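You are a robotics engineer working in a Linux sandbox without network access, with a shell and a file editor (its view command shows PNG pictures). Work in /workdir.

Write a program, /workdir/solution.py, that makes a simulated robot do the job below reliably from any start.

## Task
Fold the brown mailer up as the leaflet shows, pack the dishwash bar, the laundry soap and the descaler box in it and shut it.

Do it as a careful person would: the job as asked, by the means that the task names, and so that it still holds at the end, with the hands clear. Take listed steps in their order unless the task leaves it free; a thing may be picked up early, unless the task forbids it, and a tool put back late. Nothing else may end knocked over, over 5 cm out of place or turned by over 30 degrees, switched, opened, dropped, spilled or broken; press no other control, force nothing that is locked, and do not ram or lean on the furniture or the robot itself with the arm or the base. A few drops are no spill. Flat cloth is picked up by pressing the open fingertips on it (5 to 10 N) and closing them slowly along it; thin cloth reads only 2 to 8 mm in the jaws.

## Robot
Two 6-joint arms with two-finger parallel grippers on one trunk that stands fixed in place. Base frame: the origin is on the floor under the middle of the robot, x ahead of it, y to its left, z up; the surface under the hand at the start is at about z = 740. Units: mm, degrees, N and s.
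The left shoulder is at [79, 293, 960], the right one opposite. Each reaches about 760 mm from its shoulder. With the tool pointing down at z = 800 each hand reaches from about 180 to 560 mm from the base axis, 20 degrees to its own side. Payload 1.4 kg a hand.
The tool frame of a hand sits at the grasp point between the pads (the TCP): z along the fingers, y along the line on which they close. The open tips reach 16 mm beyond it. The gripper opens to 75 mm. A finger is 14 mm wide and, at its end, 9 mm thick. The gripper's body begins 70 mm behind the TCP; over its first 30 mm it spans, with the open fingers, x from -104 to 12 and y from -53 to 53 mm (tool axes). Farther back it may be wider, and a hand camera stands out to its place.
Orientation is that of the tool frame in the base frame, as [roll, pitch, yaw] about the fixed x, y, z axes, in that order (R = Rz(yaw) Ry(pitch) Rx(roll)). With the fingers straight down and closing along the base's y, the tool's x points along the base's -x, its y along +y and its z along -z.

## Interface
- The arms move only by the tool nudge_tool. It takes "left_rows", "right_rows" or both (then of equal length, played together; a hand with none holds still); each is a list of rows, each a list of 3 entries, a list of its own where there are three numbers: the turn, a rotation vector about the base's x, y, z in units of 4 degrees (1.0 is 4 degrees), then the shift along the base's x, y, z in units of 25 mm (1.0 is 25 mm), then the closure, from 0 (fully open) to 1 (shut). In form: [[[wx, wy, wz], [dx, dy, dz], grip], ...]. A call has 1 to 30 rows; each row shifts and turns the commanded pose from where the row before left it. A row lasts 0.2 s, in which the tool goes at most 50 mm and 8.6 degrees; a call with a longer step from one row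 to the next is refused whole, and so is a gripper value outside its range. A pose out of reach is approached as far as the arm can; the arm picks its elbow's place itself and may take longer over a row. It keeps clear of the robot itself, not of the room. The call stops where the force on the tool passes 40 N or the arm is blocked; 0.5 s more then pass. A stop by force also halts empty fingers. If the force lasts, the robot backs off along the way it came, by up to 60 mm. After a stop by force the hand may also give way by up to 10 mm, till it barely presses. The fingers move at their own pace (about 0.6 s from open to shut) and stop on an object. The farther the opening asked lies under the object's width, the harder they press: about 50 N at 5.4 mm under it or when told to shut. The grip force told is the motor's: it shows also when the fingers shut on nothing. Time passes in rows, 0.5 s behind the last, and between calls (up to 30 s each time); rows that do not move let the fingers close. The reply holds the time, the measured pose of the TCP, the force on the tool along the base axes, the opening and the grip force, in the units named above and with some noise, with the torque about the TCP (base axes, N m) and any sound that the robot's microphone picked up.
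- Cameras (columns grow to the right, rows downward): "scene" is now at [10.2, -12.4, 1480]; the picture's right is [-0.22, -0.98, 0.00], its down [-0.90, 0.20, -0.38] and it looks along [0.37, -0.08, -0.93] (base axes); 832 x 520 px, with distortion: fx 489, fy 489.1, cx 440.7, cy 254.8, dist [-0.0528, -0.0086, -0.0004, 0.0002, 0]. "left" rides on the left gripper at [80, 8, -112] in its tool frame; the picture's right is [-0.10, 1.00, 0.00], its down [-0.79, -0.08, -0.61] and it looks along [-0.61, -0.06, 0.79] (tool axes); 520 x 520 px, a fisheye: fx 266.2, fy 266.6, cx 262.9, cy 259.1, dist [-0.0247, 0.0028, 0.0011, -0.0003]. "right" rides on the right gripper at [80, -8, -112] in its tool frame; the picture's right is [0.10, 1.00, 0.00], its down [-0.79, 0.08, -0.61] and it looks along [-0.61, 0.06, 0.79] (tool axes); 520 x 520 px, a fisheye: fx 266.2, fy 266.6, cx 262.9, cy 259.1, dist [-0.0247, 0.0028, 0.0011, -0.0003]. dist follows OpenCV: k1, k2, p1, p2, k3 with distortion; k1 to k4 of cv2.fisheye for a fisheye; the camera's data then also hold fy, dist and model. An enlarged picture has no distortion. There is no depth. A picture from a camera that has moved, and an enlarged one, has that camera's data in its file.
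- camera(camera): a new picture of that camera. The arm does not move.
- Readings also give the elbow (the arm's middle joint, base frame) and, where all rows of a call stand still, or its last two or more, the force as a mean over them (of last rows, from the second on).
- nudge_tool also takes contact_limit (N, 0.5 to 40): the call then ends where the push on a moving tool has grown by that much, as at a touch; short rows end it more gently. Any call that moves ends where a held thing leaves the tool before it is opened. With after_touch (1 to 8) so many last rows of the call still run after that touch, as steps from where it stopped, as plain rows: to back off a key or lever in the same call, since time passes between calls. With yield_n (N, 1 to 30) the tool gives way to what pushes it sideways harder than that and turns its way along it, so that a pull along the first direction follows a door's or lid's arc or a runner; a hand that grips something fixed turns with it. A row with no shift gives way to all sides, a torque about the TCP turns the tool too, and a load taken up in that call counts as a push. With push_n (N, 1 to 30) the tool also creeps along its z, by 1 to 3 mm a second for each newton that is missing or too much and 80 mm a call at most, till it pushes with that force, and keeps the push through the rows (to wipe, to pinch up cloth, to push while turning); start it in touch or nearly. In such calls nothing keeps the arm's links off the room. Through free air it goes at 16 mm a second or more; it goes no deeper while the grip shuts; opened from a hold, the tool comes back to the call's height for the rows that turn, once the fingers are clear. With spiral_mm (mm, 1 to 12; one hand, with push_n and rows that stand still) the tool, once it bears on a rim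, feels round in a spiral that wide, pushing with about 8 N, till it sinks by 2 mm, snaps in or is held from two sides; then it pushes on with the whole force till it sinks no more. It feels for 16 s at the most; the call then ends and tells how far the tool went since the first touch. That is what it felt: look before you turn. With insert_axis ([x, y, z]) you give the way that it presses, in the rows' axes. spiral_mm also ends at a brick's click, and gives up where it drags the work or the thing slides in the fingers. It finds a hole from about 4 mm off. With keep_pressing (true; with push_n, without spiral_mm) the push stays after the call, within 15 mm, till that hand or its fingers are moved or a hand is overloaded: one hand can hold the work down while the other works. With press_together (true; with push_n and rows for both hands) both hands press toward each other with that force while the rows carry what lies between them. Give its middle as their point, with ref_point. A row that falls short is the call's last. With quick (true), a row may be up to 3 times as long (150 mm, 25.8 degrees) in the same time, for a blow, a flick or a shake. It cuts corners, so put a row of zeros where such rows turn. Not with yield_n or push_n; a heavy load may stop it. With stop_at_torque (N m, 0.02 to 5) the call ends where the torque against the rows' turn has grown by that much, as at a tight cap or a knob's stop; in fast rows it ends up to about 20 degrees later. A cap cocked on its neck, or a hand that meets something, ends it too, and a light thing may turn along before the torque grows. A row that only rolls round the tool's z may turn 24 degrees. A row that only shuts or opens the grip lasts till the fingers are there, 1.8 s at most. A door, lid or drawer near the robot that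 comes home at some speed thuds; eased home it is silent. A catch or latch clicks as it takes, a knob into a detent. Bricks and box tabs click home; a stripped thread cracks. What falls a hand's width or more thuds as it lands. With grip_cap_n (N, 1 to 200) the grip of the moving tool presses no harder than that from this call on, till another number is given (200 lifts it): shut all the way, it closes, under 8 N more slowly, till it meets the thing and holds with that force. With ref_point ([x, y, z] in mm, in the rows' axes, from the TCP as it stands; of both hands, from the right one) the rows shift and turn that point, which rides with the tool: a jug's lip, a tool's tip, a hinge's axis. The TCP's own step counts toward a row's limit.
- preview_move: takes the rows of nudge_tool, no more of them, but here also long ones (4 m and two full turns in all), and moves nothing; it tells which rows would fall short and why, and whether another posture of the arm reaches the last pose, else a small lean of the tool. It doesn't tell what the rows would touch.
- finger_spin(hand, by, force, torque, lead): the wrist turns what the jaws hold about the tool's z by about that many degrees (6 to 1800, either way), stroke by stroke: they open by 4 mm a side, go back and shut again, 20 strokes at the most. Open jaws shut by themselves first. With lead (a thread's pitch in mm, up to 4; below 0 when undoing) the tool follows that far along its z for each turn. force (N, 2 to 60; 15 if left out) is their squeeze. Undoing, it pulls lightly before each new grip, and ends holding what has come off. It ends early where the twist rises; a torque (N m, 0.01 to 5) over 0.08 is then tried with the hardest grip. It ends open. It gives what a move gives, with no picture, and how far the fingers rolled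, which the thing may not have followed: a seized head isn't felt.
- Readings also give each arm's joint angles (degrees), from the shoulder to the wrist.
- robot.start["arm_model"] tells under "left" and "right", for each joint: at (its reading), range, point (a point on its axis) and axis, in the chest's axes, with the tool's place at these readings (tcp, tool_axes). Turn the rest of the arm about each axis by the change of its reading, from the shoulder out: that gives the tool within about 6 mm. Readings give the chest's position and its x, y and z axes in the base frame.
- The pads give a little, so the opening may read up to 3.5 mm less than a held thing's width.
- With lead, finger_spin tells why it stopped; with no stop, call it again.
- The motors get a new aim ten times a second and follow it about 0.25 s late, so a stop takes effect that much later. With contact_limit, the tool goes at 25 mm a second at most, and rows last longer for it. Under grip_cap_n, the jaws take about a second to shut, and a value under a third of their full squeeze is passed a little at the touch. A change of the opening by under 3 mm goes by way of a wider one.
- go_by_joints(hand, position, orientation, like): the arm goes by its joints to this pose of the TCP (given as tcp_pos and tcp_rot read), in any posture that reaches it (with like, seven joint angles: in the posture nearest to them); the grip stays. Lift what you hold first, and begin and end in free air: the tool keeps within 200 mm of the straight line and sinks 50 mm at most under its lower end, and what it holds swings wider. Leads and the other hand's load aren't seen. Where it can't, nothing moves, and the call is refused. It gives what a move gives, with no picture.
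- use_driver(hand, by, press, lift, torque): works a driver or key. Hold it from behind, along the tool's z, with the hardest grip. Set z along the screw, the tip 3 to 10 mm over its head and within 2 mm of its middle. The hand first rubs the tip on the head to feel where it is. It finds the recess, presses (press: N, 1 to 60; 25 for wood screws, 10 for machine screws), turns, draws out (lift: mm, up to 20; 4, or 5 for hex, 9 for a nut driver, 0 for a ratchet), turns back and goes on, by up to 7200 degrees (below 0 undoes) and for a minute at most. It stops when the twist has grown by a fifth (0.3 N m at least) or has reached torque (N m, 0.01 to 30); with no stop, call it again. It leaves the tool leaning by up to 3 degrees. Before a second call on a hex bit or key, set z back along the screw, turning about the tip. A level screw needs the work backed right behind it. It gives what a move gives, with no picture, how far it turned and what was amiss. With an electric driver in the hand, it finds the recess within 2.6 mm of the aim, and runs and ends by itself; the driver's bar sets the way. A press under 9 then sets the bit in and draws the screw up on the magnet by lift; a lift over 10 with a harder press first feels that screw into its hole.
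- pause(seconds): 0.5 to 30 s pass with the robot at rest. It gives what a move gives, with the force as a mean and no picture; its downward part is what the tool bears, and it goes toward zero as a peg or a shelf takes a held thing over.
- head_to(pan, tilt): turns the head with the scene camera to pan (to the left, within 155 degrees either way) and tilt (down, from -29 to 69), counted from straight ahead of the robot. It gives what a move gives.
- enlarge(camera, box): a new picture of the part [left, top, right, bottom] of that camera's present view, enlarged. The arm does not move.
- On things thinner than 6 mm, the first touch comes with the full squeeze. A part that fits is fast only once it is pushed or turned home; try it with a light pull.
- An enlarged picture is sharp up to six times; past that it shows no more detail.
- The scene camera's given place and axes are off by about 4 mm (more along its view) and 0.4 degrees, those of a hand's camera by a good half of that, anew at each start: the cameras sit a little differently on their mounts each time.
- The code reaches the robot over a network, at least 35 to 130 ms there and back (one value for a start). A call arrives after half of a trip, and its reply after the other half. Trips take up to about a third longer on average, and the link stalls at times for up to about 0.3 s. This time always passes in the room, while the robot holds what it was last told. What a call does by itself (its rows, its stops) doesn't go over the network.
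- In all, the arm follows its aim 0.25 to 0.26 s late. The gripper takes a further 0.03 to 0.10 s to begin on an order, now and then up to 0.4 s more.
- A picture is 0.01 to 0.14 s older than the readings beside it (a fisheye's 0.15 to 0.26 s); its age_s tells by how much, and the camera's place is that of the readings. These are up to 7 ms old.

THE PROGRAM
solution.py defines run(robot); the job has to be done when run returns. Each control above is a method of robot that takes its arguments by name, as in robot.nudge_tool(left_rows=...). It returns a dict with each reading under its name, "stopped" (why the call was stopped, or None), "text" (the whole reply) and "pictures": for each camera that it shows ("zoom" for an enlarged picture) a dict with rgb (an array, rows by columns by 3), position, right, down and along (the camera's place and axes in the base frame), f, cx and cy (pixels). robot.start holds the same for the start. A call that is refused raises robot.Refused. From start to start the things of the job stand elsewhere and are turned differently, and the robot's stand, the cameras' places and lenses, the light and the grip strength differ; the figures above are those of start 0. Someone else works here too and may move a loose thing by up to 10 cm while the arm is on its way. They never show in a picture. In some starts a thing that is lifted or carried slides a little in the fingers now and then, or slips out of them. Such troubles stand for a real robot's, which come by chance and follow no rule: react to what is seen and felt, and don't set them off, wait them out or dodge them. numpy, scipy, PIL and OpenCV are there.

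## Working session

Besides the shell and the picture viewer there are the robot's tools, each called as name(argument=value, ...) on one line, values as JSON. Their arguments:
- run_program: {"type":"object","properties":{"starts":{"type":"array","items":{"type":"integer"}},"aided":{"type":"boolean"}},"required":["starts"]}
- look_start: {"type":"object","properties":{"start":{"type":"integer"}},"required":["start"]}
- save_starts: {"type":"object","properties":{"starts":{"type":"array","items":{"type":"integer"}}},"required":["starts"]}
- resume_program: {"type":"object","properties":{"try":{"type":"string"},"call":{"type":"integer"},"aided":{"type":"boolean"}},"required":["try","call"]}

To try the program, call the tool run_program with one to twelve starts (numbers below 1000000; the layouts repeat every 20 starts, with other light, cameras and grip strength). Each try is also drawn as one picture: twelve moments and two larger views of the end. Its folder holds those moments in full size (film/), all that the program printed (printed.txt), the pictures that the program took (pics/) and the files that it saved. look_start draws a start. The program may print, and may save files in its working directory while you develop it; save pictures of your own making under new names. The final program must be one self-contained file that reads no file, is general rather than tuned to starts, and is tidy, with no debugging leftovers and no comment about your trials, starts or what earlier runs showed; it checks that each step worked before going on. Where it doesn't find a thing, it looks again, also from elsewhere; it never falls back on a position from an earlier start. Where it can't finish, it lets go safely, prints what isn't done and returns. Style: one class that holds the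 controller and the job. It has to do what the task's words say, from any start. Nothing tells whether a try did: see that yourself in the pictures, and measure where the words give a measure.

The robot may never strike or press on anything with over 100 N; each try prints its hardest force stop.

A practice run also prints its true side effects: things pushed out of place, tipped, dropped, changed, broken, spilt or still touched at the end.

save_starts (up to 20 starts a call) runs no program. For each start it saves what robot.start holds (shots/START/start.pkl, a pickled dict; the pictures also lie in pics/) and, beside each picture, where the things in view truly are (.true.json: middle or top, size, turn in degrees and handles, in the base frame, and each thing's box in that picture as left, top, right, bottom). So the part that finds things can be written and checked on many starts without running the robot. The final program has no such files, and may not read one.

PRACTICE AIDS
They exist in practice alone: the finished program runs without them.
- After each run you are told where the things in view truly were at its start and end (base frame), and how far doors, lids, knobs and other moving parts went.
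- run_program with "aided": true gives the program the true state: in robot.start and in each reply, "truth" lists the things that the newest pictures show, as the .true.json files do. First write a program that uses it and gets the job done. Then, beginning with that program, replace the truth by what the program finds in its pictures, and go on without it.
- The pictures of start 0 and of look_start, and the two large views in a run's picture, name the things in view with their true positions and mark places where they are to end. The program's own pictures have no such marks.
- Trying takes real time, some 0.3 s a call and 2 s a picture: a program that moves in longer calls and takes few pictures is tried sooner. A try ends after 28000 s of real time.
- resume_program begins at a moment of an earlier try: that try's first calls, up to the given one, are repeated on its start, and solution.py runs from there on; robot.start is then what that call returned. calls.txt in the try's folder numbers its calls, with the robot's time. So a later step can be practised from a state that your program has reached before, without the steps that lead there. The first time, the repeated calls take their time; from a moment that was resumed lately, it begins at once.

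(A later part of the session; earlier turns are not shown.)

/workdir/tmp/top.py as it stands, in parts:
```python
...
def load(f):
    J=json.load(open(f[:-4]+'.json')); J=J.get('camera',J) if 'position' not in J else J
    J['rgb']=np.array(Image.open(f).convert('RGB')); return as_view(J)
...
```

```bash
cd /workdir && cat src/c_job.py src/dev.py dev/x1.py ed.py build.py
```

```text
    # Getting ready

    def park(self, *hands):
        """Takes hands up and out to their own sides, clear of the scene camera's view."""
        poses = {}
        for hand in hands:
            axes, place = self.aim[hand]
            high = np.array([max(place[0], 280), place[1], max(place[2], 960)])
            poses[hand] = [(axes, high, self.grip[hand]),
                           (np.diag([-1.0, 1, -1]), np.array([270.0, -SIDE[hand] * 480, 1000]), self.grip[hand])]
        self.send(poses)

    def find_mailer(self):
        self.park(*HANDS)
        for pan, tilt in ((-8, 60), (-25, 56), (12, 56)):
            self.reading = self.robot.head_to(pan=pan, tilt=tilt)
            self.state[self.SLOT["mailer"]] = [330, -140, -90]
            view = self.survey(span=240, twist=60)
            if view:
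                return view
        raise RuntimeError("the flat mailer is not found")

    def calibrate(self, hand):
        """Looks at the flat blank from several postures, which gives the arm's joint offsets."""
        s = SIDE[hand]
        square = turn(UP, -90 - self.state[20])
        measured = False
        for tips, spin, lean in (((50 * s, 110, 120), 0, 10), ((120 * s, 150, 80), 45 * s, 15), ((90 * s, 90, 90), -35 * s, 0)):
            tips = square @ tips
            self.go(hand, (tips, self.leaning(hand, [tips], square @ attitude(spin, lean)), 0.0))
            view = self.view_of(hand)
            if not measured and self.find_fingertips(hand, view):
                measured = True
                view = self.view_of(hand)
            if self.absorb(hand, view, 0.3) is None:
                self.look(hand)

    def stand_aside(self, hand, y=100, far=190):
        place = np.array([far * SIDE[hand], y, 150])
        self.travel(hand, place, self.leaning(hand, [place], attitude()), height=150)

    # Holding and sliding

    def hold_down(self, hand, place, axes=None, force=15.0, height=110):
        """Pins the card to the table with the shut fingertips."""
        spot = np.array([*place, 3.0])
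        axes = self.leaning(hand, [spot, spot + height * UP], attitude() if axes is None else axes)
        self.travel(hand, spot + 14 * UP, axes, 1.0, height)
        spot[2] = self.touch_down(hand, spot, axes)
        self.go(hand, Way(spot, axes, force=-force * UP), step=12)
        spot[2] = max(self.where(hand)[0][2], spot[2] - 5)
        self.go(hand, Way(spot, axes, force=-force * UP), step=12)
        self.pins[hand] = (self.offset_pose(hand, self.to_base(hand, spot, axes), -1), force)

    def slide_blank(self, target):
        """Slides the flat blank under both hands' fingertips to a place (x, y, yaw) in the base frame."""
        for _ in range(3):
            x, y, yaw = np.array(target) - self.state[self.SLOT["mailer"]]
            if np.hypot(x, y) < 15 and abs(yaw) < 6:
                return
            self.frame = {}
            shift = self.mailer_pose()[0].T @ [x, y, 0]
            square = turn(UP, -90 - self.state[20])
            spots = {hand: np.array([SIDE[hand] * 135, 98, 3.0]) for hand in HANDS}
            ways = {hand: [turn(UP, yaw * f) @ spots[hand] + shift * f for f in np.linspace(0, 1, 5)] for hand in HANDS}
            axes = {hand: self.leaning(hand, ways[hand] + [ways[hand][k] + 70 * UP for k in (0, -1)], square @ attitude()) for hand in HANDS}
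            self.move({hand: [(spots[hand] + 70 * UP, axes[hand], 1.0), (spots[hand] + 12 * UP, axes[hand])] for hand in HANDS})
            extra = {hand: (self.touch_down(hand, spots[hand], axes[hand]) - 3) * UP for hand in HANDS}
            for part in (slice(0, 4), slice(4, 5), slice(4, 5)):
                self.move({hand: [Way(p + extra[hand], axes[hand], force=-6 * UP) for p in ways[hand][part]] for hand in HANDS}, step=12)
                for hand in HANDS:
                    extra[hand] += np.clip(ways[hand][part][-1] - self.where(hand)[0], -12, 12) * [0.7, 0.7, 0]
            ends = {hand: self.where(hand)[0] for hand in HANDS}
            self.move({hand: [(ends[hand] + z * UP, axes[hand]) for z in (0, 10, 70)] for hand in HANDS}, step=25)
            across = ends["right"] - ends["left"]
            yaw = np.degrees(np.arctan2(across[1], across[0]))
            middle = (ends["right"] + ends["left"]) / 2 - turn(UP, yaw) @ [0, 98, 0]
            self.state[self.SLOT["mailer"]] += [*(self.mailer_pose()[0] @ middle)[:2], yaw]
            self.look("right", slack=15)

    def clear_of_tray(self, x, yaw, room=0.0):
        """The place at this x and yaw, as near the middle as may be, that leaves the blank room on its left."""
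        rim = (np.vstack([polygon for polygon, _, _ in RIMS.values()]) - [room, 0, 0]) @ turn(UP, yaw).T
        for y in range(-80, -300, -5):
            if all(np.hypot(*(rim + [x, y, 0] - place)[:, :2].T).min() > 82 for place, _ in self.products.values()):
                break
        return x, y, yaw

    # Folding

    def lift_edge(self, hand, name, at, length, axes, force):
        """Lifts a flap's free edge to some 30 degrees with the outer pad of the open gripper.

        A lying flap is bent up by friction alone, a little at a time: what stays of each bend
        lets the pad get a deeper hold. The force is what the crease takes at the edge.
        """
        root, out, up = hinge(name, at, self.angles)
        edge = root + length * out
        level = self.leaning(hand, [edge - 30 * out + 70 * UP, edge - 65 * out + 30 * UP], axes, np.cross(UP, out))
        bends, misses, caught = 0, 0, False
        while misses < 7:
            if not caught:
                tool = turn(np.cross(UP, out), (1.5, 0, 3)[misses % 3]) @ level
                squeeze = -out * (1.6 * force + 7 + 0.5 * misses)
                self.travel(hand, pad_way(edge + 7 * out + 50 * UP, tool, -out, 75).tips, tool, 0.0, 80)
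                self.look(hand, loose={name: 5})
                edge = root + length * out - 1.5 * UP
                beside = pad_way(edge + 7 * out, tool, -out, 75).tips
                self.go(hand, (beside + 8 * UP, tool))
                edge[2] += self.touch_down(hand, beside, tool) - beside[2]
            path = [pad_way(edge + 7 * out + UP, tool, -out, 75)] if caught else []
            self.go(hand, *path, *(pad_way(edge, tool, -out, 75, squeeze - press * UP) for press in (4, 4, 3)), step=10); self.note('lift sq',hand)
            angles = np.array([0.2, 0.6, 1]) * (21 if bends == 0 else 27)
            points = [edge + length * (swing(out, up, angle)[0] - out) for angle in angles]
            path = [pad_way(point, tool, -out, 75, squeeze) for point in points]
            self.go(hand, *path, step=25); self.note('lift',hand)
            caught = self.lag(hand) @ out > 0.4 * (self.aimed(hand) - path[-1].tips) @ -out
            bends, misses = bends + caught, misses + (not caught)
            if bends > 2:
                return tool
            away = [*(edge + 7 * out)[:2], points[-1][2]] if caught else points[-1] + 30 * UP
            self.go(hand, pad_way(away, tool, -out, 75), step=20)
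        raise RuntimeError(f"the {name} could not be lifted")

    def press_over(self, hand, name, at, length, tool, force, first, last, bear):
        """Pushes a raised flap on with the outer pad, from one angle to another and on till it bears."""
        root, out, up = hinge(name, at, self.angles)
        end = root - length * out
        leant = self.leaning(hand, [end, end + 70 * UP], turn(np.cross(UP, out), 20) @ tool)

        def way(angle):
            direction, onward = swing(out, up, angle)
            point = root + direction * length - np.interp(angle, [45, 70], [4, 12]) * (UP if angle < 90 else direction)
            point[2] += np.interp(angle, [100, 178], [0, 3])
            share = np.interp(angle, [45, 80], [0, 1])
            axes = turn_by(turn_vector(leant @ tool.T) * np.interp(angle, [45, 120], [0, 1])) @ tool
            opening = np.interp(angle, [35, 75, 135], [75, 38, 20])
            return pad_way(point, axes, -out, opening, force * (share * onward - (1 - share) * 2 * out))

        self.move({hand: [way(a) for a in np.linspace(first, last, 2 + (last - first) // 13)]}, step=20); self.note(name, *HANDS)
        for angle in range(last + 6, 195, 6):
            if self.reading[f"{hand}_contact_force"][2] > bear or not self.move({hand: [way(angle)]}, step=20):
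                break
            self.note('%s %d'%(name,angle), hand)
        tips, axes = self.where(hand)
        clear = root + 30 * out + 85 * UP
        self.go(hand, (tips + 5 * out + 20 * UP, axes), (clear, self.leaning(hand, [clear], axes)), step=25)

    def crease_wing(self, hand):
        """Presses a wing over flat, from where it springs back to about square."""
        s, name = SIDE[hand], f"{hand} wing"
        self.stand_aside(hand)
        self.hold_down(OTHER[hand], (-52 * s, 180), attitude(0, 10, 90 - 90 * s))
        self.press_over(hand, name, 205, 53, self.lift_edge(hand, name, 205, 53, attitude(), 3), 3, 58, 170, 7)
        self.angles[name] = 88.0

    def raise_back_wall(self):
        """Draws the lid forward by its right wing, so that the back wall folds up under it.

        The blank is then carried out to where the hands have room at its front.
        """
        self.stand_aside("right")
        self.hold_down("left", (25, 15), attitude(-180, 30, 0), force=20, height=90)
        grasp = np.array([98, 169.5, 12])
        axes = self.leaning("right", [grasp, grasp + 70 * UP], attitude(0, 15, 270), np.array([0, 1, 0]))
        self.travel("right", grasp + 70 * UP, axes, 0.2, 80)
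        self.look("right")
        self.go("right", (grasp, axes))
        self.go("right", (grasp, axes, 1.0))
        if self.reading["right_gripper_width"] < 0.8:
            raise RuntimeError("the wing is not in the jaws")
        root, out, up = hinge("back", 98, {})
        lever = self.where("right")[0] - root - 63 * out

        def way(angle, share=1.0):
            rotation = turn([1, 0, 0], np.interp(angle, [0, 30, 110, 165], [0, 12, 15, 40]))
            marks = [0, 30, 60, 100, 125, 145, 165]
            push = [0, np.interp(angle, marks, [0, -4, -8, -10, -6, -3, -2]), np.interp(angle, marks, [6, 6, 4, 0, -8, -14, -18])]
            return Way(root + 63 * swing(out, up, angle)[0] + rotation @ lever, rotation @ axes, None, share * np.array(push))

        def fold(angle, end, step):
            share = 1.0
            for _ in range(12):
                before = angle
                free = self.move({"right": [way(angle + step, share)]}, step=15)
                tips, held = self.where("right")
                _, y, z = tips - held @ axes.T @ lever - root
                angle = np.degrees(np.arctan2(z, y)); self.note('z %d %.1f'%(angle,share),'right')
                if angle > end or (angle > 130 and (not free or self.reading["right_contact_force"][2] > 12)):
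                    return angle
                share = min(share + 0.15, 1.6) if angle < before + step / 2 else max(share - 0.1, 1.0)
            raise RuntimeError("the back wall does not fold")

        angle = fold(0, 108, 17)
        self.go("left", ([-10, -10, 60], attitude(-180, 30, 0)), ([-100, -20, 150], attitude(-150, 30, 0)))
        angle = fold(angle, 155, 6)
        self.go("right", *map(way, np.linspace(angle, 66, 6), (0.5, 0.4, 0.3, 0.2, 0.1, 0)), step=15); self.note('rest','right')
        target = self.clear_of_tray(*WORK_PLACE, 5)
        x, y, yaw = target - self.state[self.SLOT["mailer"]]
        shift, (tips, held, *_) = self.mailer_pose()[0].T @ [x, y, 0], way(66)
        self.go("right", *((turn(UP, yaw * f) @ tips + shift * f - 5 * UP, turn(UP, yaw * f) @ held) for f in (0.33, 0.67, 1)), step=25)
        self.state[self.SLOT["mailer"]], self.frame = target, {}; self.note('carry','right')
        self.go("right", (*self.where("right"), 0.6))
        self.rise("right", 170)
        self.angles.update(back=64.0, lid=-66.0)
        self.look("right", slack=12, loose={"back": 8, "lid": 10})

    def raise_front_wall(self):
        """Lifts the front wall in line with the pin and presses it over."""
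        self.stand_aside("left", -70, 250)
        self.hold_down("right", (-45, 28), attitude(90, 28, 225), force=20, height=140)
        tool = self.lift_edge("left", "front", -60, 62.3, attitude(-90, 18, 0), 4.5)
        self.press_over("left", "front", -60, 62.3, tool, 4.5, 50, 130, 20)
        self.angles["front"] = 70.0
        self.stand_aside("left", -70, 230)

    def fold_ear(self, hand, end):
        """Pushes an ear of a standing wall far round, from where it springs back to about square."""
        name, s = f"{hand} {end} ear", SIDE[hand]
        sense = 1 if end == "back" else -1
        spins = [0, -25 * s, -62 * s] if end == "back" else [-55 * s, 0, 62 * s]

        root, out, up = hinge(name, 95 * sense, self.angles)
        places = [root + 44 * swing(out, up, angle)[0] - 25 * up * (angle == 0) + z * UP for angle in (0, 90, 165) for z in (0, 60)]
        leant = self.leaning(hand, places, attitude()) @ attitude().T

        def way(angle, gap, force=0):
            root, out, up = hinge(name, 95 * sense, self.angles)
            direction, onward = swing(out, up, angle)
            axes = leant @ attitude(np.interp(angle, [0, 90, 152], spins))
            gap += max(0, -20 * axes[:, 2] @ onward)
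            return Way(root + 44 * direction - gap * onward, axes, 1.0, force * onward)

        start = way(0, 22 if end == "back" else 45)
        self.travel(hand, [*start.tips[:2], 100], start.axes, 1.0, 100)
        self.look(hand, loose={end: 8})
        path = [way(0, 22 if end == "back" else 45)] + [way(angle, 9, 1.5) for angle in range(0, 166, 15)]
        for k in range(0,len(path),4):
            self.go(hand, *path[k:k+4], step=25); self.note(name, hand)
        self.go(hand, way(135, 9), way(105, 9), step=25)
        self.rise(hand, 100)
        self.angles[name] = 80.0; self.note(name,hand)

    def stand_side(self, hand):
        """Stands a side wall up, from where it springs back to a slant."""
        tool = self.lift_edge(hand, f"{hand} outer", 0, 130.3, attitude(), 1.3)
        root, out, up = hinge(f"{hand} outer", 0, self.angles)
        path = [pad_way(root + 120 * swing(out, up, a)[0], tool, -out, 75, -3 * out) for a in range(35, 96, 12)]
        self.go(hand, *path, step=20); self.note('up', hand)
        self.go(hand, *(pad_way(root + 118 * swing(out, up, a)[0], tool, -out, 75) for a in (80, 65, 50, 35)), step=25); self.note('back', hand)
        self.rise(hand, 150); self.note('rel', hand)

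    def roll_side(self, hand):
        """Rolls the inner wall over the ears and pinches its tabs home."""
        root, out, up = hinge(f"{hand} outer", 0, self.angles)
        top = root + 63 * up - 4 * out

        def way(point, lean, opening, force=None):
            return pad_way(point, turn(np.cross(UP, out), lean) @ attitude(), out, opening, force)

        self.go(hand, way(root + 150 * out + 150 * up, 15, 75), way(root + 135 * out + 45 * up, 15, 75))
        path = [way(root + 116 * swing(out, up, a)[0] + 7 * out, 15, 75, -2 * out) for a in range(30, 91, 15)]
        self.go(hand, *path, step=20); self.note('b1', hand)
        for a in range(105, 271, 15):
            direction, onward = swing(out, up, a)
            point = top + 48 * direction - 5 * onward
            gap = float(np.clip((root - point) @ out + np.interp(a, [180, 270], [8, 3]), 12, 75))
            self.go(hand, way(point, np.interp(a, [90, 180], [15, 0]), gap, 3 * onward), step=20); self.note('b%d' % a, hand)
        self.go(hand, way(point, 0, gap)._replace(grip=1.0)); self.note('pinch', hand)
        self.go(hand, way(point, 0, gap)._replace(grip=0.6)); self.note('open', hand)
        self.rise(hand, 130)

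    def note(self,*a): pass
import pickle, base64, zlib
np.set_printoptions(precision=1,suppress=True,linewidth=220)
class Spy:
    def __init__(s,robot,n0=0): s.r=robot; s.n=n0; s.start=robot.start; s.Refused=robot.Refused; s.truth={}; s.log=[]; s.eat(robot.start)
    def eat(s,r):
        for t in r.get('truth',[]): s.truth[t['name']]=dict(t,n=s.n)
    def __getattr__(s,k):
        def f(**kw):
            r=getattr(s.r,k)(**kw); s.n+=1; s.eat(r); s.log.append((s.n,k,{a:b for a,b in r.items() if a not in('pictures','arm_model')}))
            if r.get('stopped'): print('   STOP',s.n,r['stopped'][:200])
            for l in r['text'].split('\n'):
                if 'out of reach' in l: print('   SHORT',s.n,l[:230])
                if 'sound' in l.lower() or 'click' in l or 'thud' in l: print('   SOUND',s.n,l[:200])
            return r
        return f
def draw(view,pose,angles,fit=None,k=1.5):
    im=cv2.resize(np.asarray(view['rgb']),None,fx=k,fy=k,interpolation=cv2.INTER_CUBIC); F=panel_frames(angles)
    for n,(V,_,_) in RIMS.items():
        r,o=F[n]; u=(project(view,(V@r.T+o)@pose[0].T+pose[1])+.5)*k-.5
        cv2.polylines(im,[np.round(np.clip(u,-4000,4000)*8).astype(np.int32)],True,(0,255,255),1,cv2.LINE_AA,3)
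    if fit:
        for p,g,l in zip(fit['pixels'],fit['good'],fit['lit']):
            if l: cv2.circle(im,tuple(np.round((p+.5)*k-.5).astype(int).tolist()),1,(0,0,255) if g else (255,0,0),-1)
    return im
KEEP=('state','covariance','angles','aim','grip','frame','mount','tip_shift')
class Dev(MailerPacker):
    def __init__(s,robot,saved=None):
        if saved is None: super().__init__(Spy(robot)); return
        D=pickle.loads(zlib.decompress(base64.b64decode(saved))); s.robot=Spy(robot,D.pop('n')); s.reading=D.pop('reading'); s.robot.start=dict(robot.start,arm_model=D.pop('arm_model')); s.__dict__.update(D)
    def mark(s,name):
        D={k:v for k,v in s.__dict__.items() if k not in('robot','reading')}; D.update(n=s.robot.n,arm_model=s.robot.start['arm_model'],reading={k:v for k,v in s.reading.items() if k not in('pictures','truth','text')})
        open(f'mark_{name}.txt','w').write(f'{s.robot.n} '+base64.b64encode(zlib.compress(pickle.dumps(D))).decode()); print('MARK',name,s.robot.n,'t',s.reading['t'],s.tr())
    def tr(s):
        T=s.robot.truth; M=T.get('brown mailer',{})
        A=' '.join(''.join(w[0] for w in n.split()[2:])+'=%.0f'%t['now']+('?' if s.robot.n-t['n']>1 else '') for n,t in T.items() if abs(t.get('now',0))>.9)
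        return f"[{M.get('centre',[0,0])[:3]} {M.get('yaw')} {M.get('tilt') or ''} {A}]"
    quiet=()
    def note(s,tag,*hands):
        if tag.split()[0] in s.quiet: return
        print(s.robot.n,tag,*[f"{h[0]}:{s.where(h)[0]} lag{s.lag(h).round()} F{(s.mailer_pose()[0].T@s.reading[h+'_contact_force']).round()} w{s.reading[h+'_gripper_width']}" for h in hands],s.tr())
    def absorb(s,camera,view,slack,loose=None):
        p=s.mailer_pose(); A=dict(s.angles); f=super().absorb(camera,view,slack,loose)
        pickle.dump(({k:v for k,v in view.items() if k not in('light','brown','red')},p,A,f),open(f'v{s.robot.n:03d}.pkl','wb'))
        if f is None: print('  look',s.robot.n,camera,'FAILED'); cv2.imwrite(f'f{s.robot.n:03d}.jpg',draw(view,p,A)[...,::-1]); return f
        cv2.imwrite(f'f{s.robot.n:03d}.jpg',draw(view,f['pose'],f['angles'],f)[...,::-1])
        if 'look' not in s.quiet: print('  look',s.robot.n,camera,f['found'],'%.2f'%f['share'],'chg',f['change'],'M',s.state[18:],' '.join(''.join(w[0] for w in n.split())+'=%.0f'%a for n,a in s.angles.items() if a))
        return f
    def touch_down(s,hand,place,axes,depth=15.):
        z=super().touch_down(hand,place,axes,depth)
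        if 'touch' not in s.quiet: print('  touch',hand,np.array(place,float),'%.1f'%(z-place[2]),'lean %.0f'%np.degrees(np.arccos(-axes[2,2])),'Fz',s.reading[hand+'_contact_force'][2])
        return z
    def find_fingertips(s,hand,view):
        r=super().find_fingertips(hand,view)
        if not r: print('  tips',hand,r)
        return r
    def shot(s,P=(0,0,40),half=200):
        v=s.view_of('scene'); R,t=s.mailer_pose(); c=R@np.array(P,float)+t
        s.enlarged('scene',v,[c+[0,half,0],c-[0,half,0]],0)
    def send(s,poses,step=45.,restarts=3,**o):
        r=super().send(poses,step,restarts,**o); W={}
        for h in HANDS:
            R,t=s.frame.get(h) or s.mailer_pose(); a,p=s.offset_pose(h,s.aim[h],1); W[h]=(s.where(h)[0],R.T@(p+a@TIP-t))
        s.robot.log[-1][2]['where']=W; return r
    def a(s,n): return s.robot.truth.get('brown mailer '+n,{}).get('now')
    def done(s): pickle.dump(s.robot.log,open('log.pkl','wb'))
def main(d):
    d.quiet=('look','lift','touch','right','left','z','rest','carry')
    if not d.key:
        view=d.find_mailer()
        d.products={n:find_product(view,n,(450,180),330) for n in PRODUCTS}
        d.calibrate('right'); d.park('right'); d.calibrate('left')
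        d.slide_blank(d.clear_of_tray(float(np.clip(d.state[18]-80,310,355)),-58)); d.mark('slid')
    if not d.key or d.key.endswith('slid'):
        d.crease_wing('right')
        d.crease_wing('left')
        d.raise_back_wall(); d.mark('z')
    d.quiet=('touch',)
    d.raise_front_wall(); d.note('rest','left'); d.mark('front')
    d.hold_down('right',(85,-15),attitude(0,20,150),height=140)
    d.fold_ear('left','front'); d.fold_ear('left','back'); d.mark('lears')
    d.stand_aside('left',0)
    d.stand_aside('right',0,230)
    d.hold_down('left',(-70,-15),attitude(0,20,30),height=140)
    d.fold_ear('right','front'); d.fold_ear('right','back')
    d.mark('ears')
    d.stand_side('right'); d.mark('stood')
    d.roll_side('right'); d.note('rel','right'); d.mark('rolled')
class Ed:
    def __init__(s,f): s.f=f; s.s=open(f).read()
    def r(s,a,b,n=1):
        assert s.s.count(a)>=1,('missing',a); assert n==0 or s.s.count(a)==n,('count',s.s.count(a),a); s.s=s.s.replace(a,b); return s
    def cut(s,a,b,new):
        i=s.s.index(a); j=s.s.index(b,i) if b else len(s.s); s.s=s.s[:i]+new+s.s[j:]; return s
    def w(s): open(s.f,'w').write(s.s)
import sys,glob,os
# build.py experiment [run:mark ...]
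s=''.join(open(f).read() for f in sorted(glob.glob('src/[a-x]_*.py')))+open('src/dev.py').read()
saved={}
for a in sys.argv[2:]:
    r,m=a.split(':'); run=sorted(glob.glob(f'runs/{r}*'))[0]; n,b=open(f'{run}/mark_{m}.txt').read().split(); saved[a]=b; print('resume',os.path.basename(run),n)
s+=f'\nSAVED={saved!r}\n'+open(f'dev/{sys.argv[1]}.py').read()+'''
def run(robot):
    key=None
    if SAVED:
        def off(k):
            r=pickle.loads(zlib.decompress(base64.b64decode(SAVED[k])))['reading']
            return abs(r['t']-robot.start['t'])+sum(np.abs(np.array(r[h+'_tcp_pos'])-robot.start[h+'_tcp_pos']).sum() for h in HANDS)
        key=min(SAVED,key=off)
    d=Dev(robot,SAVED.get(key)); d.key=key
    try: main(d)
    except RuntimeError as e: print('GAVE UP',e); d.note('end',*HANDS)
    finally: d.done()
'''
open('solution.py','w').write(s); compile(s,'s','exec')
```

```bash
cd /workdir && ls runs | tail -8; ls tmp | head -50; ls runs/055_start17 | head -40; cat dry.py plan.py coll.py lg.py mont.py
```

```text
051_start17
052_start14
052_start17
053_start14
053_start17
054_start14
054_start17
055_start17
a.png
all0.png
all1.png
b.png
cal.pkl
p1.py
p2.py
prof.py
rect.png
rect.py
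t_prod.py
top.py
calls.txt
f117.jpg
f125.jpg
film
film.png
log.pkl
mark_ears.txt
mark_stood.txt
pics
printed.txt
solution.py
v117.pkl
v125.pkl
# dry run of solution.py (dev build) with an ideal arm and no sight
import coll,sys,os,pickle,zlib,base64,runpy,numpy as np,traceback
from scipy.spatial.transform import Rotation as Rot
G=runpy.run_path('/workdir/solution.py'); G=G['run'].__globals__
os.makedirs('/tmp/dry',exist_ok=True); os.chdir('/tmp/dry')
S=pickle.load(open('/workdir/shots/14/start.pkl','rb'))
LIMIT=int(sys.argv[1]) if len(sys.argv)>1 else 32
class Fake:
    Refused=Exception
    def __init__(s): s.start=S
    def nudge_tool(s,**kw):
        d=s.d; r=dict(d.reading); r.update(stopped=None,text=''); n=0
        n=len(kw.get('left_rows') or kw['right_rows']); pose={h:d.read_pose(h) for h in('left','right')}; worst=(999,); bad={}
        for k in range(n):
            for h in pose:
                rows=kw.get(h+'_rows')
                if not rows: continue
                R,p=pose[h]; w,t,g=rows[k]
                assert np.linalg.norm(w)*4<8.6 and np.linalg.norm(t)*25<50 and -1e-9<=g<=1+1e-9,(w,t,g)
                R=Rot.from_rotvec(np.array(w)*4,degrees=True).as_matrix()@R; p=p+25*np.array(t); pose[h]=R,p
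                if k%2==1 or k==n-1:
                    q,m=d.inverse(h,(R,p))
                    if m>1: bad[h]=('row',k,p.round(),q.round(),round(m,1))
                    r[h+'_joint angles']=list(np.insert(q,2,0)); d.reading=dict(r)
                r[h+'_tcp_pos']=p; r[h+'_tcp_rot']=Rot.from_matrix(R).as_euler('xyz',degrees=True); r[h+'_gripper_width']=max(75*(1-g),2.); r[h+'_contact_force']=np.zeros(3)
            if k%2==1 or k==n-1: worst=min(worst,coll.clearance(S['arm_model'],*[np.array(r[h+'_joint angles'])[coll.J] for h in pose],*[r[h+'_gripper_width'] for h in pose])+(k,))
        where=[f.name for f in traceback.extract_stack() if f.name not in('<module>','main','go','move','send','f','nudge_tool')]
        if bad: print('   DRY reach',bad,where)
        if worst[0]<LIMIT: print('   DRY near',worst,where)
        r['t']=round(r['t']+.2*n+.6,1); return r
    def pause(s,seconds): return s.d.reading
    def head_to(s,**k): return s.d.reading
class Dry(G['Dev']):
    def look(s,*a,**k): return {'share':1}
    def move(s,paths,step=45.,**o):
        return super().move({h:[G['Way'](*w)._replace(force=None) for w in p] for h,p in paths.items()},step,**o)
    def shot(s,*a,**k): pass
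    def a(s,n): return 80.
    def note(s,*a): pass
    def mark(s,n): print('  mark',n,s.reading['t'])
    def lag(s,h): return s.where(h)[0]
    def touch_down(s,h,p,a,depth=9): s.go(h,(p,a)); return p[2]
for key,b in G['SAVED'].items():
    f=Fake(); d=Dry(f,b); f.d=d; d.key=key; d.aim={h:d.read_pose(h) for h in d.aim}; print('dry',key)
    try: G['main'](d)
    except RuntimeError as e: print('GAVE UP',e,[f.name for f in traceback.extract_tb(e.__traceback__)[1:]])
# offline posture checks in the mailer's frame
import pickle,glob,numpy as np,coll
G={}; exec(''.join(open(f).read() for f in sorted(glob.glob('/workdir/src/[a-x]_*.py'))),G); globals().update({k:v for k,v in G.items() if not k.startswith('__')})
np.set_printoptions(precision=0,suppress=True,linewidth=200)
S=pickle.load(open('/workdir/shots/14/start.pkl','rb'))
class R: start=S
P=MailerPacker(R); MODEL=S['arm_model']
def place(x,y,yaw): P.state[18:]=x,y,yaw
def joints(h,tips,axes): return P.inverse(h,P.to_base(h,tips,axes),margin=0)[0]
def arms(l,r):
    l,r=Way(*l),Way(*r); w=lambda a: 75*(1-(1 if a.grip is None else a.grip))
    return coll.clearance(MODEL,joints('left',l.tips,l.axes),joints('right',r.tips,r.axes),w(l),w(r))
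def _fill(n):
    o=np.array(PANELS[n][3],np.float32); lo,hi=o.min(0),o.max(0)
    g=[(x,y,0) for x in np.arange(lo[0],hi[0],5) for y in np.arange(lo[1],hi[1],5) if cv2.pointPolygonTest(o,(float(x),float(y)),False)>=0]
    return np.vstack([np.array(g).reshape(-1,3),RIMS[n][0]])
FILL={n:_fill(n) for n in PANELS}
def card(h,way,angles,skip=(),near=14):
    way=Way(*way); w=75*(1-(1 if way.grip is None else way.grip)); tips=np.array(way.tips,float)
    Sp=[s for s in coll.hand_spheres(way.axes,tips,w,h) if (tips-s[0])@way.axes[:,2]>near]
    a=np.array([s[0] for s in Sp]); r=np.array([s[1] for s in Sp]); best=(999,)
    for n,(Rr,o) in panel_frames(angles).items():
        if n in skip: continue
        D=np.linalg.norm(a[:,None]-(FILL[n]@Rr.T+o)[None],axis=2).min(1)-r-1.5; i=D.argmin()
        best=min(best,(round(D[i]),Sp[i][2],n))
    return best
def plate(h,way):
    way=Way(*way); ax,p=P.to_base(h,way.tips,way.axes); w=75*(1-(1 if way.grip is None else way.grip))
    return round(min(np.hypot(max(s[0][0]-171,0),max(s[0][2]-828,0))-s[1] for s in coll.hand_spheres(ax,p+16*ax[:,2],w,h)))
import numpy as np
from scipy.spatial.transform import Rotation as Rot
J=[0,1,3,4,5,6]
def turn(a,d): a=np.array(a,float); return Rot.from_rotvec(a/np.linalg.norm(a)*d,degrees=True).as_matrix()
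def chain(model,q):
    R,t=np.eye(3),np.array([0,0,960.]); P=[];A=[]
    for i,a in zip(J,q):
        p,ax=np.array(model['point'][i]),model['axis'][i]; P.append(R@p+t); A.append(R@ax)
        r=turn(ax,a-model['at'][i]); R,t=R@r,t+R@(p-r@p)
    return P,A,R@np.array(model['tool_axes']).T,R@model['tcp']+t
def seg(a,b,r,name,n=None):
    n=n or max(2,int(np.linalg.norm(b-a)/8)+1); return [(a+(b-a)*f,r,name) for f in np.linspace(0,1,n)]
def hand_spheres(R,tip,w,h):
    T=lambda x,y,z: tip+R@np.array([x,y,-z]); S=[]
    S+=seg(T(-46,0,110),T(-46,0,200),29,'cyl')
    b=40+13*w/75
    for x in (-92,-70,-46,-22,0): S+=seg(T(x,-b+13,93),T(x,b-13,93),13,'body')
    sy=8 if h=='left' else -8
    S+=seg(T(84,sy,138),T(84,sy,138),20,'cam',1)+seg(T(-20,0,150),T(70,sy,148),9,'arm')
    for s in(-1,1):
        S+=seg(T(1,s*(w/2+2),3),T(0,s*(w/2+4),28),4,'fin')+seg(T(0,s*(w/2+4),28),T(-4,s*(w/2+12),68),8,'fin')+seg(T(-12,s*(w/2+3),18),T(-88,s*(w/2+12),72),6,'slant')
    return S
def spheres(model,q,w,h):
    P,A,R,p=chain(model,q); tip=p+16*R[:,2]; S=hand_spheres(R,tip,w,h)
    S+=seg(P[2],P[3],32,'fore')+seg(P[3]-A[3]*15,P[3]+A[3]*15,33,'j4')+seg(P[3],P[4],28,'l4')
    u=(P[4]-P[5]); u=A[4]*np.sign(u@A[4]); S+=seg(P[4]-u*40,P[4]+u*12,31,'j5')
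    return np.array([s[0] for s in S]),np.array([s[1] for s in S]),[s[2] for s in S]
def clearance(models,ql,qr,wl,wr):
    a,ra,na=spheres(models['left'],ql,wl,'left'); b,rb,nb=spheres(models['right'],qr,wr,'right')
    D=np.linalg.norm(a[:,None]-b[None],axis=2)-ra[:,None]-rb[None]; i,j=np.unravel_index(D.argmin(),D.shape)
    return round(D.min()),na[i],nb[j]
if __name__=='__main__':
    import pickle,glob
    M=pickle.load(open('shots/14/start.pkl','rb'))['arm_model']
    for f in sorted(glob.glob('runs/*/log.pkl')):
        L=pickle.load(open(f,'rb')); best=(999,)
        for e in L:
            i,r=e[0],e[-1]
            if not isinstance(r,dict) or 'left_joint angles' not in r: continue
            q=[np.array(r[h+'_joint angles'])[J] for h in('left','right')]
            if np.linalg.norm(np.array(r['left_tcp_pos'])-r['right_tcp_pos'])>330: continue
            c=clearance(M,*q,r['left_gripper_width'],r['right_gripper_width'])
            if 'meet the other' in r.get('text',''): print(f[5:16],i,'MEET',c)
            elif c<best: best=c+(i,)
        if best[0]<25: print(f[5:16],'free',best)
import pickle,sys,glob,numpy as np
from scipy.spatial.transform import Rotation as Rot
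np.set_printoptions(precision=1,suppress=True,linewidth=220)
run=sorted(glob.glob('runs/*'))[-1] if sys.argv[1]=='last' else sorted(glob.glob(f'runs/{sys.argv[1]}*'))[0]
L=pickle.load(open(run+'/log.pkl','rb')); h=sys.argv[2]; a,b=int(sys.argv[3]),int(sys.argv[4])
M=None
for i,tag,r in L:
    for t in r.get('truth',[]):
        if t['name']=='brown mailer': M=t
    if not a<=i<=b or h+'_tcp_pos' not in r: continue
    MR=Rot.from_euler('z',M['yaw'],degrees=True).as_matrix(); MO=np.r_[M['centre'][:2],740]
    R=Rot.from_euler('xyz',r[h+'_tcp_rot'],degrees=True).as_matrix(); p=np.array(r[h+'_tcp_pos'])
    A={''.join(w[0] for w in t['name'].split()[2:]):t['now'] for t in r.get('truth',[]) if abs(t.get('now',0))>.25}
    W=r.get('where',{}).get(h)
    print(i,r['t'],*(('aim',W[1],'tip',W[0]) if W else ('read',MR.T@(p+16*R[:,2]-MO))),'F',MR.T@r[h+'_contact_force'],'w',r[h+'_gripper_width'],M['centre'][:2],M['yaw'],A,(r['stopped'] or '')[:30])
import sys
from PIL import Image, ImageDraw
import numpy as np
# usage: mont.py out cols width run file...
out,cols,w,run=sys.argv[1],int(sys.argv[2]),int(sys.argv[3]),sys.argv[4]
import glob,os
if run=='last': run=sorted(glob.glob('runs/*'))[-1]
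elif not os.path.isdir(run): run=glob.glob(f'runs/{int(run):03d}_*')[0]
fs=[]
for a in sys.argv[5:]:
    fs+=sorted(glob.glob(f'{run}/pics/{int(a):03d}_*.png')) if a.isdigit() else sorted(glob.glob(f'{run}/pics/{a}.png'))
ims=[]
for f in fs:
    im=Image.open(f).convert('RGB'); h=int(w*.625)
    s=min(w/im.width,h/im.height) if any('zoom' in g or 'scene' in g for g in fs) else w/im.width
    im=im.resize((int(im.width*s),int(im.height*s)),Image.LANCZOS)
    a=np.array(im).astype(float); a=255*(a/255)**0.75; im=Image.fromarray(a.astype(np.uint8))
    ImageDraw.Draw(im).text((3,3),os.path.basename(f)[:-4],fill=(255,255,0)); ims.append(im)
H=max(i.height for i in ims)
W=Image.new('RGB',(w*cols,H*((len(ims)+cols-1)//cols)))
for i,im in enumerate(ims): W.paste(im,((i%cols)*w,(i//cols)*H))
W.save(f'tmp/{out}.png'); print(len(ims),W.size)
```

View /workdir/start0/pics/000_scene.png

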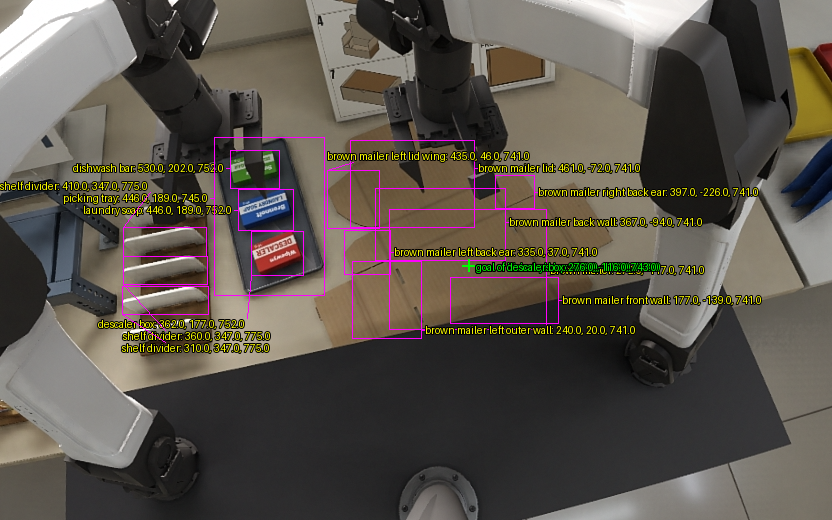

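View /workdir/runs/055_start17/film.png

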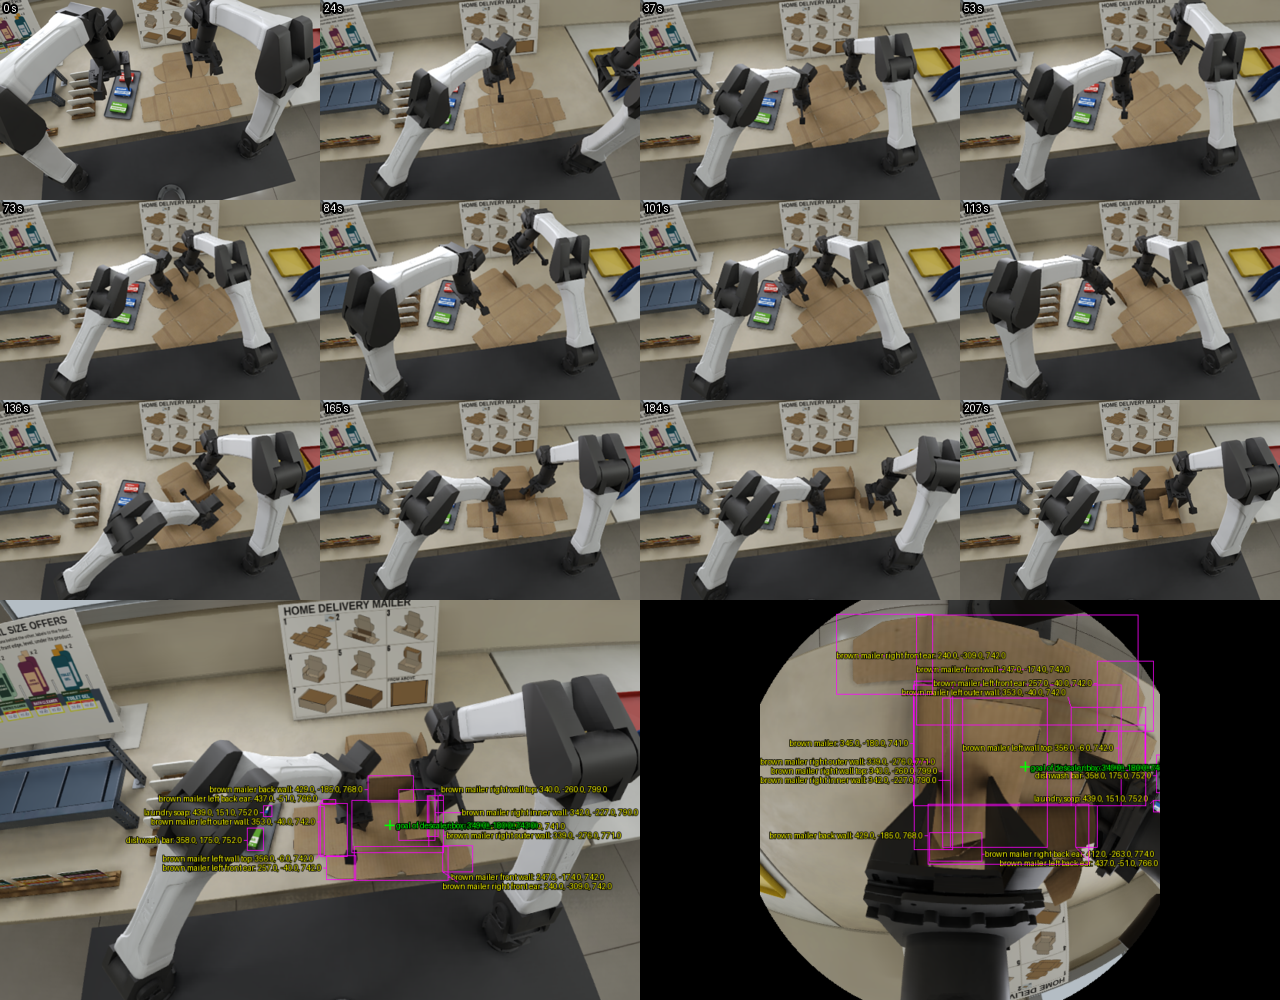

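```bash
cd /workdir && cat runs/055_start17/printed.txt | cut -c1-200 | tail -45; ls runs/00[1-3]*/pics | head -30; ls pics; python3 -c "
import json
for t in json.load(open('shots/14/pics/000_scene.true.json')) if True else []: print(t)
" 2>&1 | cut -c1-420 | head -40
```

```text
  look 117 right 193 1.00 chg [-4.   0.5 -0.8 -0.2  0.   0.4] M [ 338.7 -185.8  -93.3] rw=89 lw=92 b=57 l=-70
118 right back ear r:[150.8  76.7  27.4] lag[ 1.  6. -2.] F[ 1.  4. -2.] w0.0 [[346.0, -181.0, 741.0] -93.0  rlw=83 l=-72? rbe=11 bw=80 llw=93?]
119 right back ear r:[116.4  49.3  46.8] lag[ 7.  4. -3.] F[ 1.  3. -1.] w0.0 [[346.0, -181.0, 741.0] -93.0  rlw=90 l=-72? rbe=85 bw=84 llw=93?]
120 right back ear r:[73.2 62.5 40.5] lag[ 4. -0. -1.] F[ 0.  2. -0.] w0.0 [[346.0, -181.0, 741.0] -93.0  rlw=90 l=-75 rbe=153 bw=60 llw=93?]
121 right back ear r:[67.4 69.1 34.9] lag[ 3. -2. -1.] F[ 1. -3.  1.] w0.0 [[346.0, -181.0, 741.0] -93.0  rlw=90 l=-73 rbe=167 bw=57 llw=93?]
123 right back ear r:[104.1  44.1  97.5] lag[ 0.  0. -3.] F[ 0. -0. -1.] w0.0 [[346.0, -181.0, 741.0] -93.0  rlw=90 l=-73? rbe=86 bw=56 llw=93?]
MARK ears 123 t 168.3 [[346.0, -181.0, 741.0] -93.0  rlw=90 l=-73? rbe=86 bw=56 llw=93?]
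  look 125 right 155 0.86 chg [-2.4  0.5 -0.8 -0.1 -0.   0. ] M [ 337.1 -185.3  -93.3] rw=89 lw=92 b=54 l=-71 rbe=80 ro=-0
136 up r:[ 58.3   1.5 120.6] lag[ 7.  0. -2.] F[ 1. -1.  2.] w74.4 [[346.0, -181.0, 741.0] -93.0  rlw=90? l=-73? rbe=85 bw=56 llw=93? riw=10 rwt=30 row=76]
137 back r:[168.5  -0.6  69.8] lag[ 1. -1. -0.] F[ 0. -1.  1.] w74.4 [[346.0, -181.0, 741.0] -93.0  rlw=90? l=-73? rbe=85 bw=56 llw=93? riw=1 rwt=14 row=34]
138 rel r:[169.3  -1.1 146.9] lag[0. 0. 0.] F[-0. -0. -1.] w74.4 [[346.0, -181.0, 741.0] -93.0  rlw=90? l=-73? rbe=85 bw=56 llw=93? riw=1 rwt=14 row=34]
MARK stood 138 t 191.5 [[346.0, -181.0, 741.0] -93.0  rlw=90? l=-73? rbe=85 bw=56 llw=93? riw=1 rwt=14 row=34]
140 b1 r:[149.2   1.2 108.6] lag[ 3.  2. -1.] F[ 1.  0. -1.] w74.3 [[346.0, -181.0, 741.0] -93.0  rlw=90? l=-73? rbe=85 bw=56 llw=93? riw=4 rwt=20 row=80]
141 b105 r:[101.8   1.4 112. ] lag[3. 1. 1.] F[ 1. -1.  0.] w19.8 [[346.0, -181.0, 741.0] -93.0  rlw=90? l=-73? rbe=94 bw=56 llw=93? riw=4 rwt=20 row=91]
142 b120 r:[ 94.4   1.3 108.5] lag[1. 1. 2.] F[ 1. -1.  1.] w31.6 [[346.0, -181.0, 741.0] -93.0  rlw=90? l=-73? rbe=100 bw=56 llw=93? riw=7 rwt=25 row=94]
143 b135 r:[ 89.1   1.6 102.6] lag[-1.  0.  4.] F[ 1. -1.  2.] w42.8 [[346.0, -181.0, 741.0] -93.0  rlw=90? l=-73? rbe=108 bw=56 llw=93? riw=9 rwt=28 row=98]
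144 b150 r:[85.   1.8 94.1] lag[-2.  0.  4.] F[1. 0. 3.] w50.9 [[346.0, -181.0, 741.0] -93.0  rlw=90? l=-73? rbe=117 bw=56 llw=93? riw=10 rwt=31 row=102]
145 b165 r:[81.1  1.9 83.7] lag[-5.  0.  4.] F[-0.  0.  4.] w56.9 [[346.0, -181.0, 741.0] -93.0  rlw=90? l=-73? rbe=124 bw=56 llw=93? riw=14 rwt=39 row=104]
146 b180 r:[78.7  1.6 72.9] lag[-8. -0.  4.] F[-1. -1.  4.] w60.2 [[346.0, -181.0, 741.0] -93.0  rlw=90? l=-73? rbe=133 bw=58 llw=93? riw=14 rwt=51 row=106]
147 b195 r:[75.4  1.7 62. ] lag[-13.   0.   6.] F[-4.  0.  7.] w58.5 [[346.0, -181.0, 741.0] -93.0  rlw=90? l=-73? rbe=145 bw=62 llw=93? riw=15 rwt=59 row=108]
148 b210 r:[73.3 -0.6 54.9] lag[-18.  -1.  11.] F[-1.  1. 25.] w54.9 [[346.0, -181.0, 741.0] -93.0  rlw=90? l=-73? rbe=152 bw=65 llw=93? riw=16 rwt=62 row=109]
149 b225 r:[70.3 -3.5 48.9] lag[-26.  -4.  15.] F[-1.  2. 37.] w47.8 [[346.0, -181.0, 741.0] -93.0  rlw=90? l=-73? rbe=154 bw=65 llw=93? riw=16 rwt=64 row=110]
   STOP 150 stopped in row 1 (right hand): the force on the tool passed its limit at 47 N (the readings are from after the stop); the commanded pose is now the measured one
GAVE UP the right hand was stopped on its way
150 end l:[-67.3  -9.7   6.6] lag[0. 0. 0.] F[-1. -2.  3.] w0.2 r:[67.3 -2.7 50.8] lag[0. 0. 0.] F[-0.  1.  4.] w45.5 [[345.0, -180.0, 741.0] -93.0  rlw=90? l=-73? rbe=152 bw=56 llw=93? riw=12 rwt=70 
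runs/002_start1/pics:
000_left.json
000_left.png
000_right.json
000_right.png
000_scene.json
000_scene.png

runs/003_start19/pics:
000_left.json
000_left.png
000_right.json
000_right.png
000_scene.json
000_scene.png
003_scene.json
003_scene.png
004_zoom.json
004_zoom.png
005_zoom.json
005_zoom.png
006_zoom.json
006_zoom.png
007_zoom.json
007_zoom.png
008_zoom.json
008_zoom.png
010_scene.json
010_scene.png
011_zoom.json
time_s
things
```

```bash
cd /workdir && python3 mont.py a 3 420 runs/003_start19 4 5 6 7 8 11; python3 -c "
import json
for t in json.load(open('shots/14/pics/000_scene.true.json'))['things']: print({k:v for k,v in t.items() if k not in('box',)})
" 2>&1 | cut -c1-330 | head -12
```

```text
6 (1260, 522)
{'name': 'brown mailer', 'centre': [324.0, -141.0, 741.0], 'size': [216.0, 133.0, 3.0], 'yaw': -85.0, 'tilt': 0, 'foot_top_z': [740.0, 743.0]}
{'name': 'dishwash bar', 'centre': [511.0, 231.0, 752.0], 'size': [75.0, 48.0, 17.0], 'yaw': 101.0, 'tilt': 0, 'foot_top_z': [744.0, 761.0]}
{'name': 'brown mailer inside', 'top': [328.0, -141.0, 743.0], 'size': [172.0, 106.0], 'yaw': -85.0}
{'name': 'laundry soap', 'centre': [428.0, 210.0, 752.0], 'size': [80.0, 45.0, 16.0], 'yaw': 104.0, 'tilt': 0, 'foot_top_z': [744.0, 760.0]}
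{'name': 'descaler box', 'centre': [346.0, 190.0, 752.0], 'size': [70.0, 50.0, 16.0], 'yaw': 107.0, 'tilt': 0, 'foot_top_z': [744.0, 760.0]}
{'name': 'brown mailer left outer wall', 'centre': [312.0, -2.0, 741.0], 'moves': 'turns', 'axis': [1.0, 0.09, 0.0], 'pivot': [315.0, -33.0, 741.0], 'now': 0.0, 'shut_open': [90.0, 0.0]}
{'name': 'brown mailer back wall', 'centre': [422.0, -132.0, 741.0], 'moves': 'turns', 'axis': [0.09, -1.0, 0.0], 'pivot': [390.0, -135.0, 741.0], 'now': -0.0, 'shut_open': [90.0, 0.0]}
{'name': 'brown mailer front wall', 'centre': [227.0, -150.0, 741.0], 'moves': 'turns', 'axis': [-0.09, 1.0, 0.0], 'pivot': [258.0, -147.0, 741.0], 'now': 0.0, 'shut_open': [90.0, 0.0]}
{'name': 'brown mailer left wall top', 'centre': [309.0, 33.0, 741.0], 'moves': 'turns', 'axis': [1.0, 0.09, 0.0], 'pivot': [309.0, 30.0, 741.0], 'now': 0.0, 'shut_open': [90.0, 0.0]}
{'name': 'brown mailer left back ear', 'centre': [409.0, 2.0, 741.0], 'handles': [[403.0, 26.0, 741.0]], 'moves': 'turns', 'axis': [1.0, 0.09, 0.0], 'pivot': [413.0, -28.0, 741.0], 'now': 0.0, 'shut_open': [90.0, 0.0]}
{'name': 'brown mailer left front ear', 'centre': [216.0, -15.0, 741.0], 'handles': [[218.0, 10.0, 741.0]], 'moves': 'turns', 'axis': [1.0, 0.09, 0.0], 'pivot': [217.0, -45.0, 741.0], 'now': -0.0, 'shut_open': [90.0, 0.0]}
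{'name': 'bath cleaner card', 'centre': [246.0, 574.0, 778.0], 'size': [90.0, 64.0, 1.0], 'yaw': -90.0, 'tilt': 89, 'foot_top_z': [746.0, 810.0]}
```

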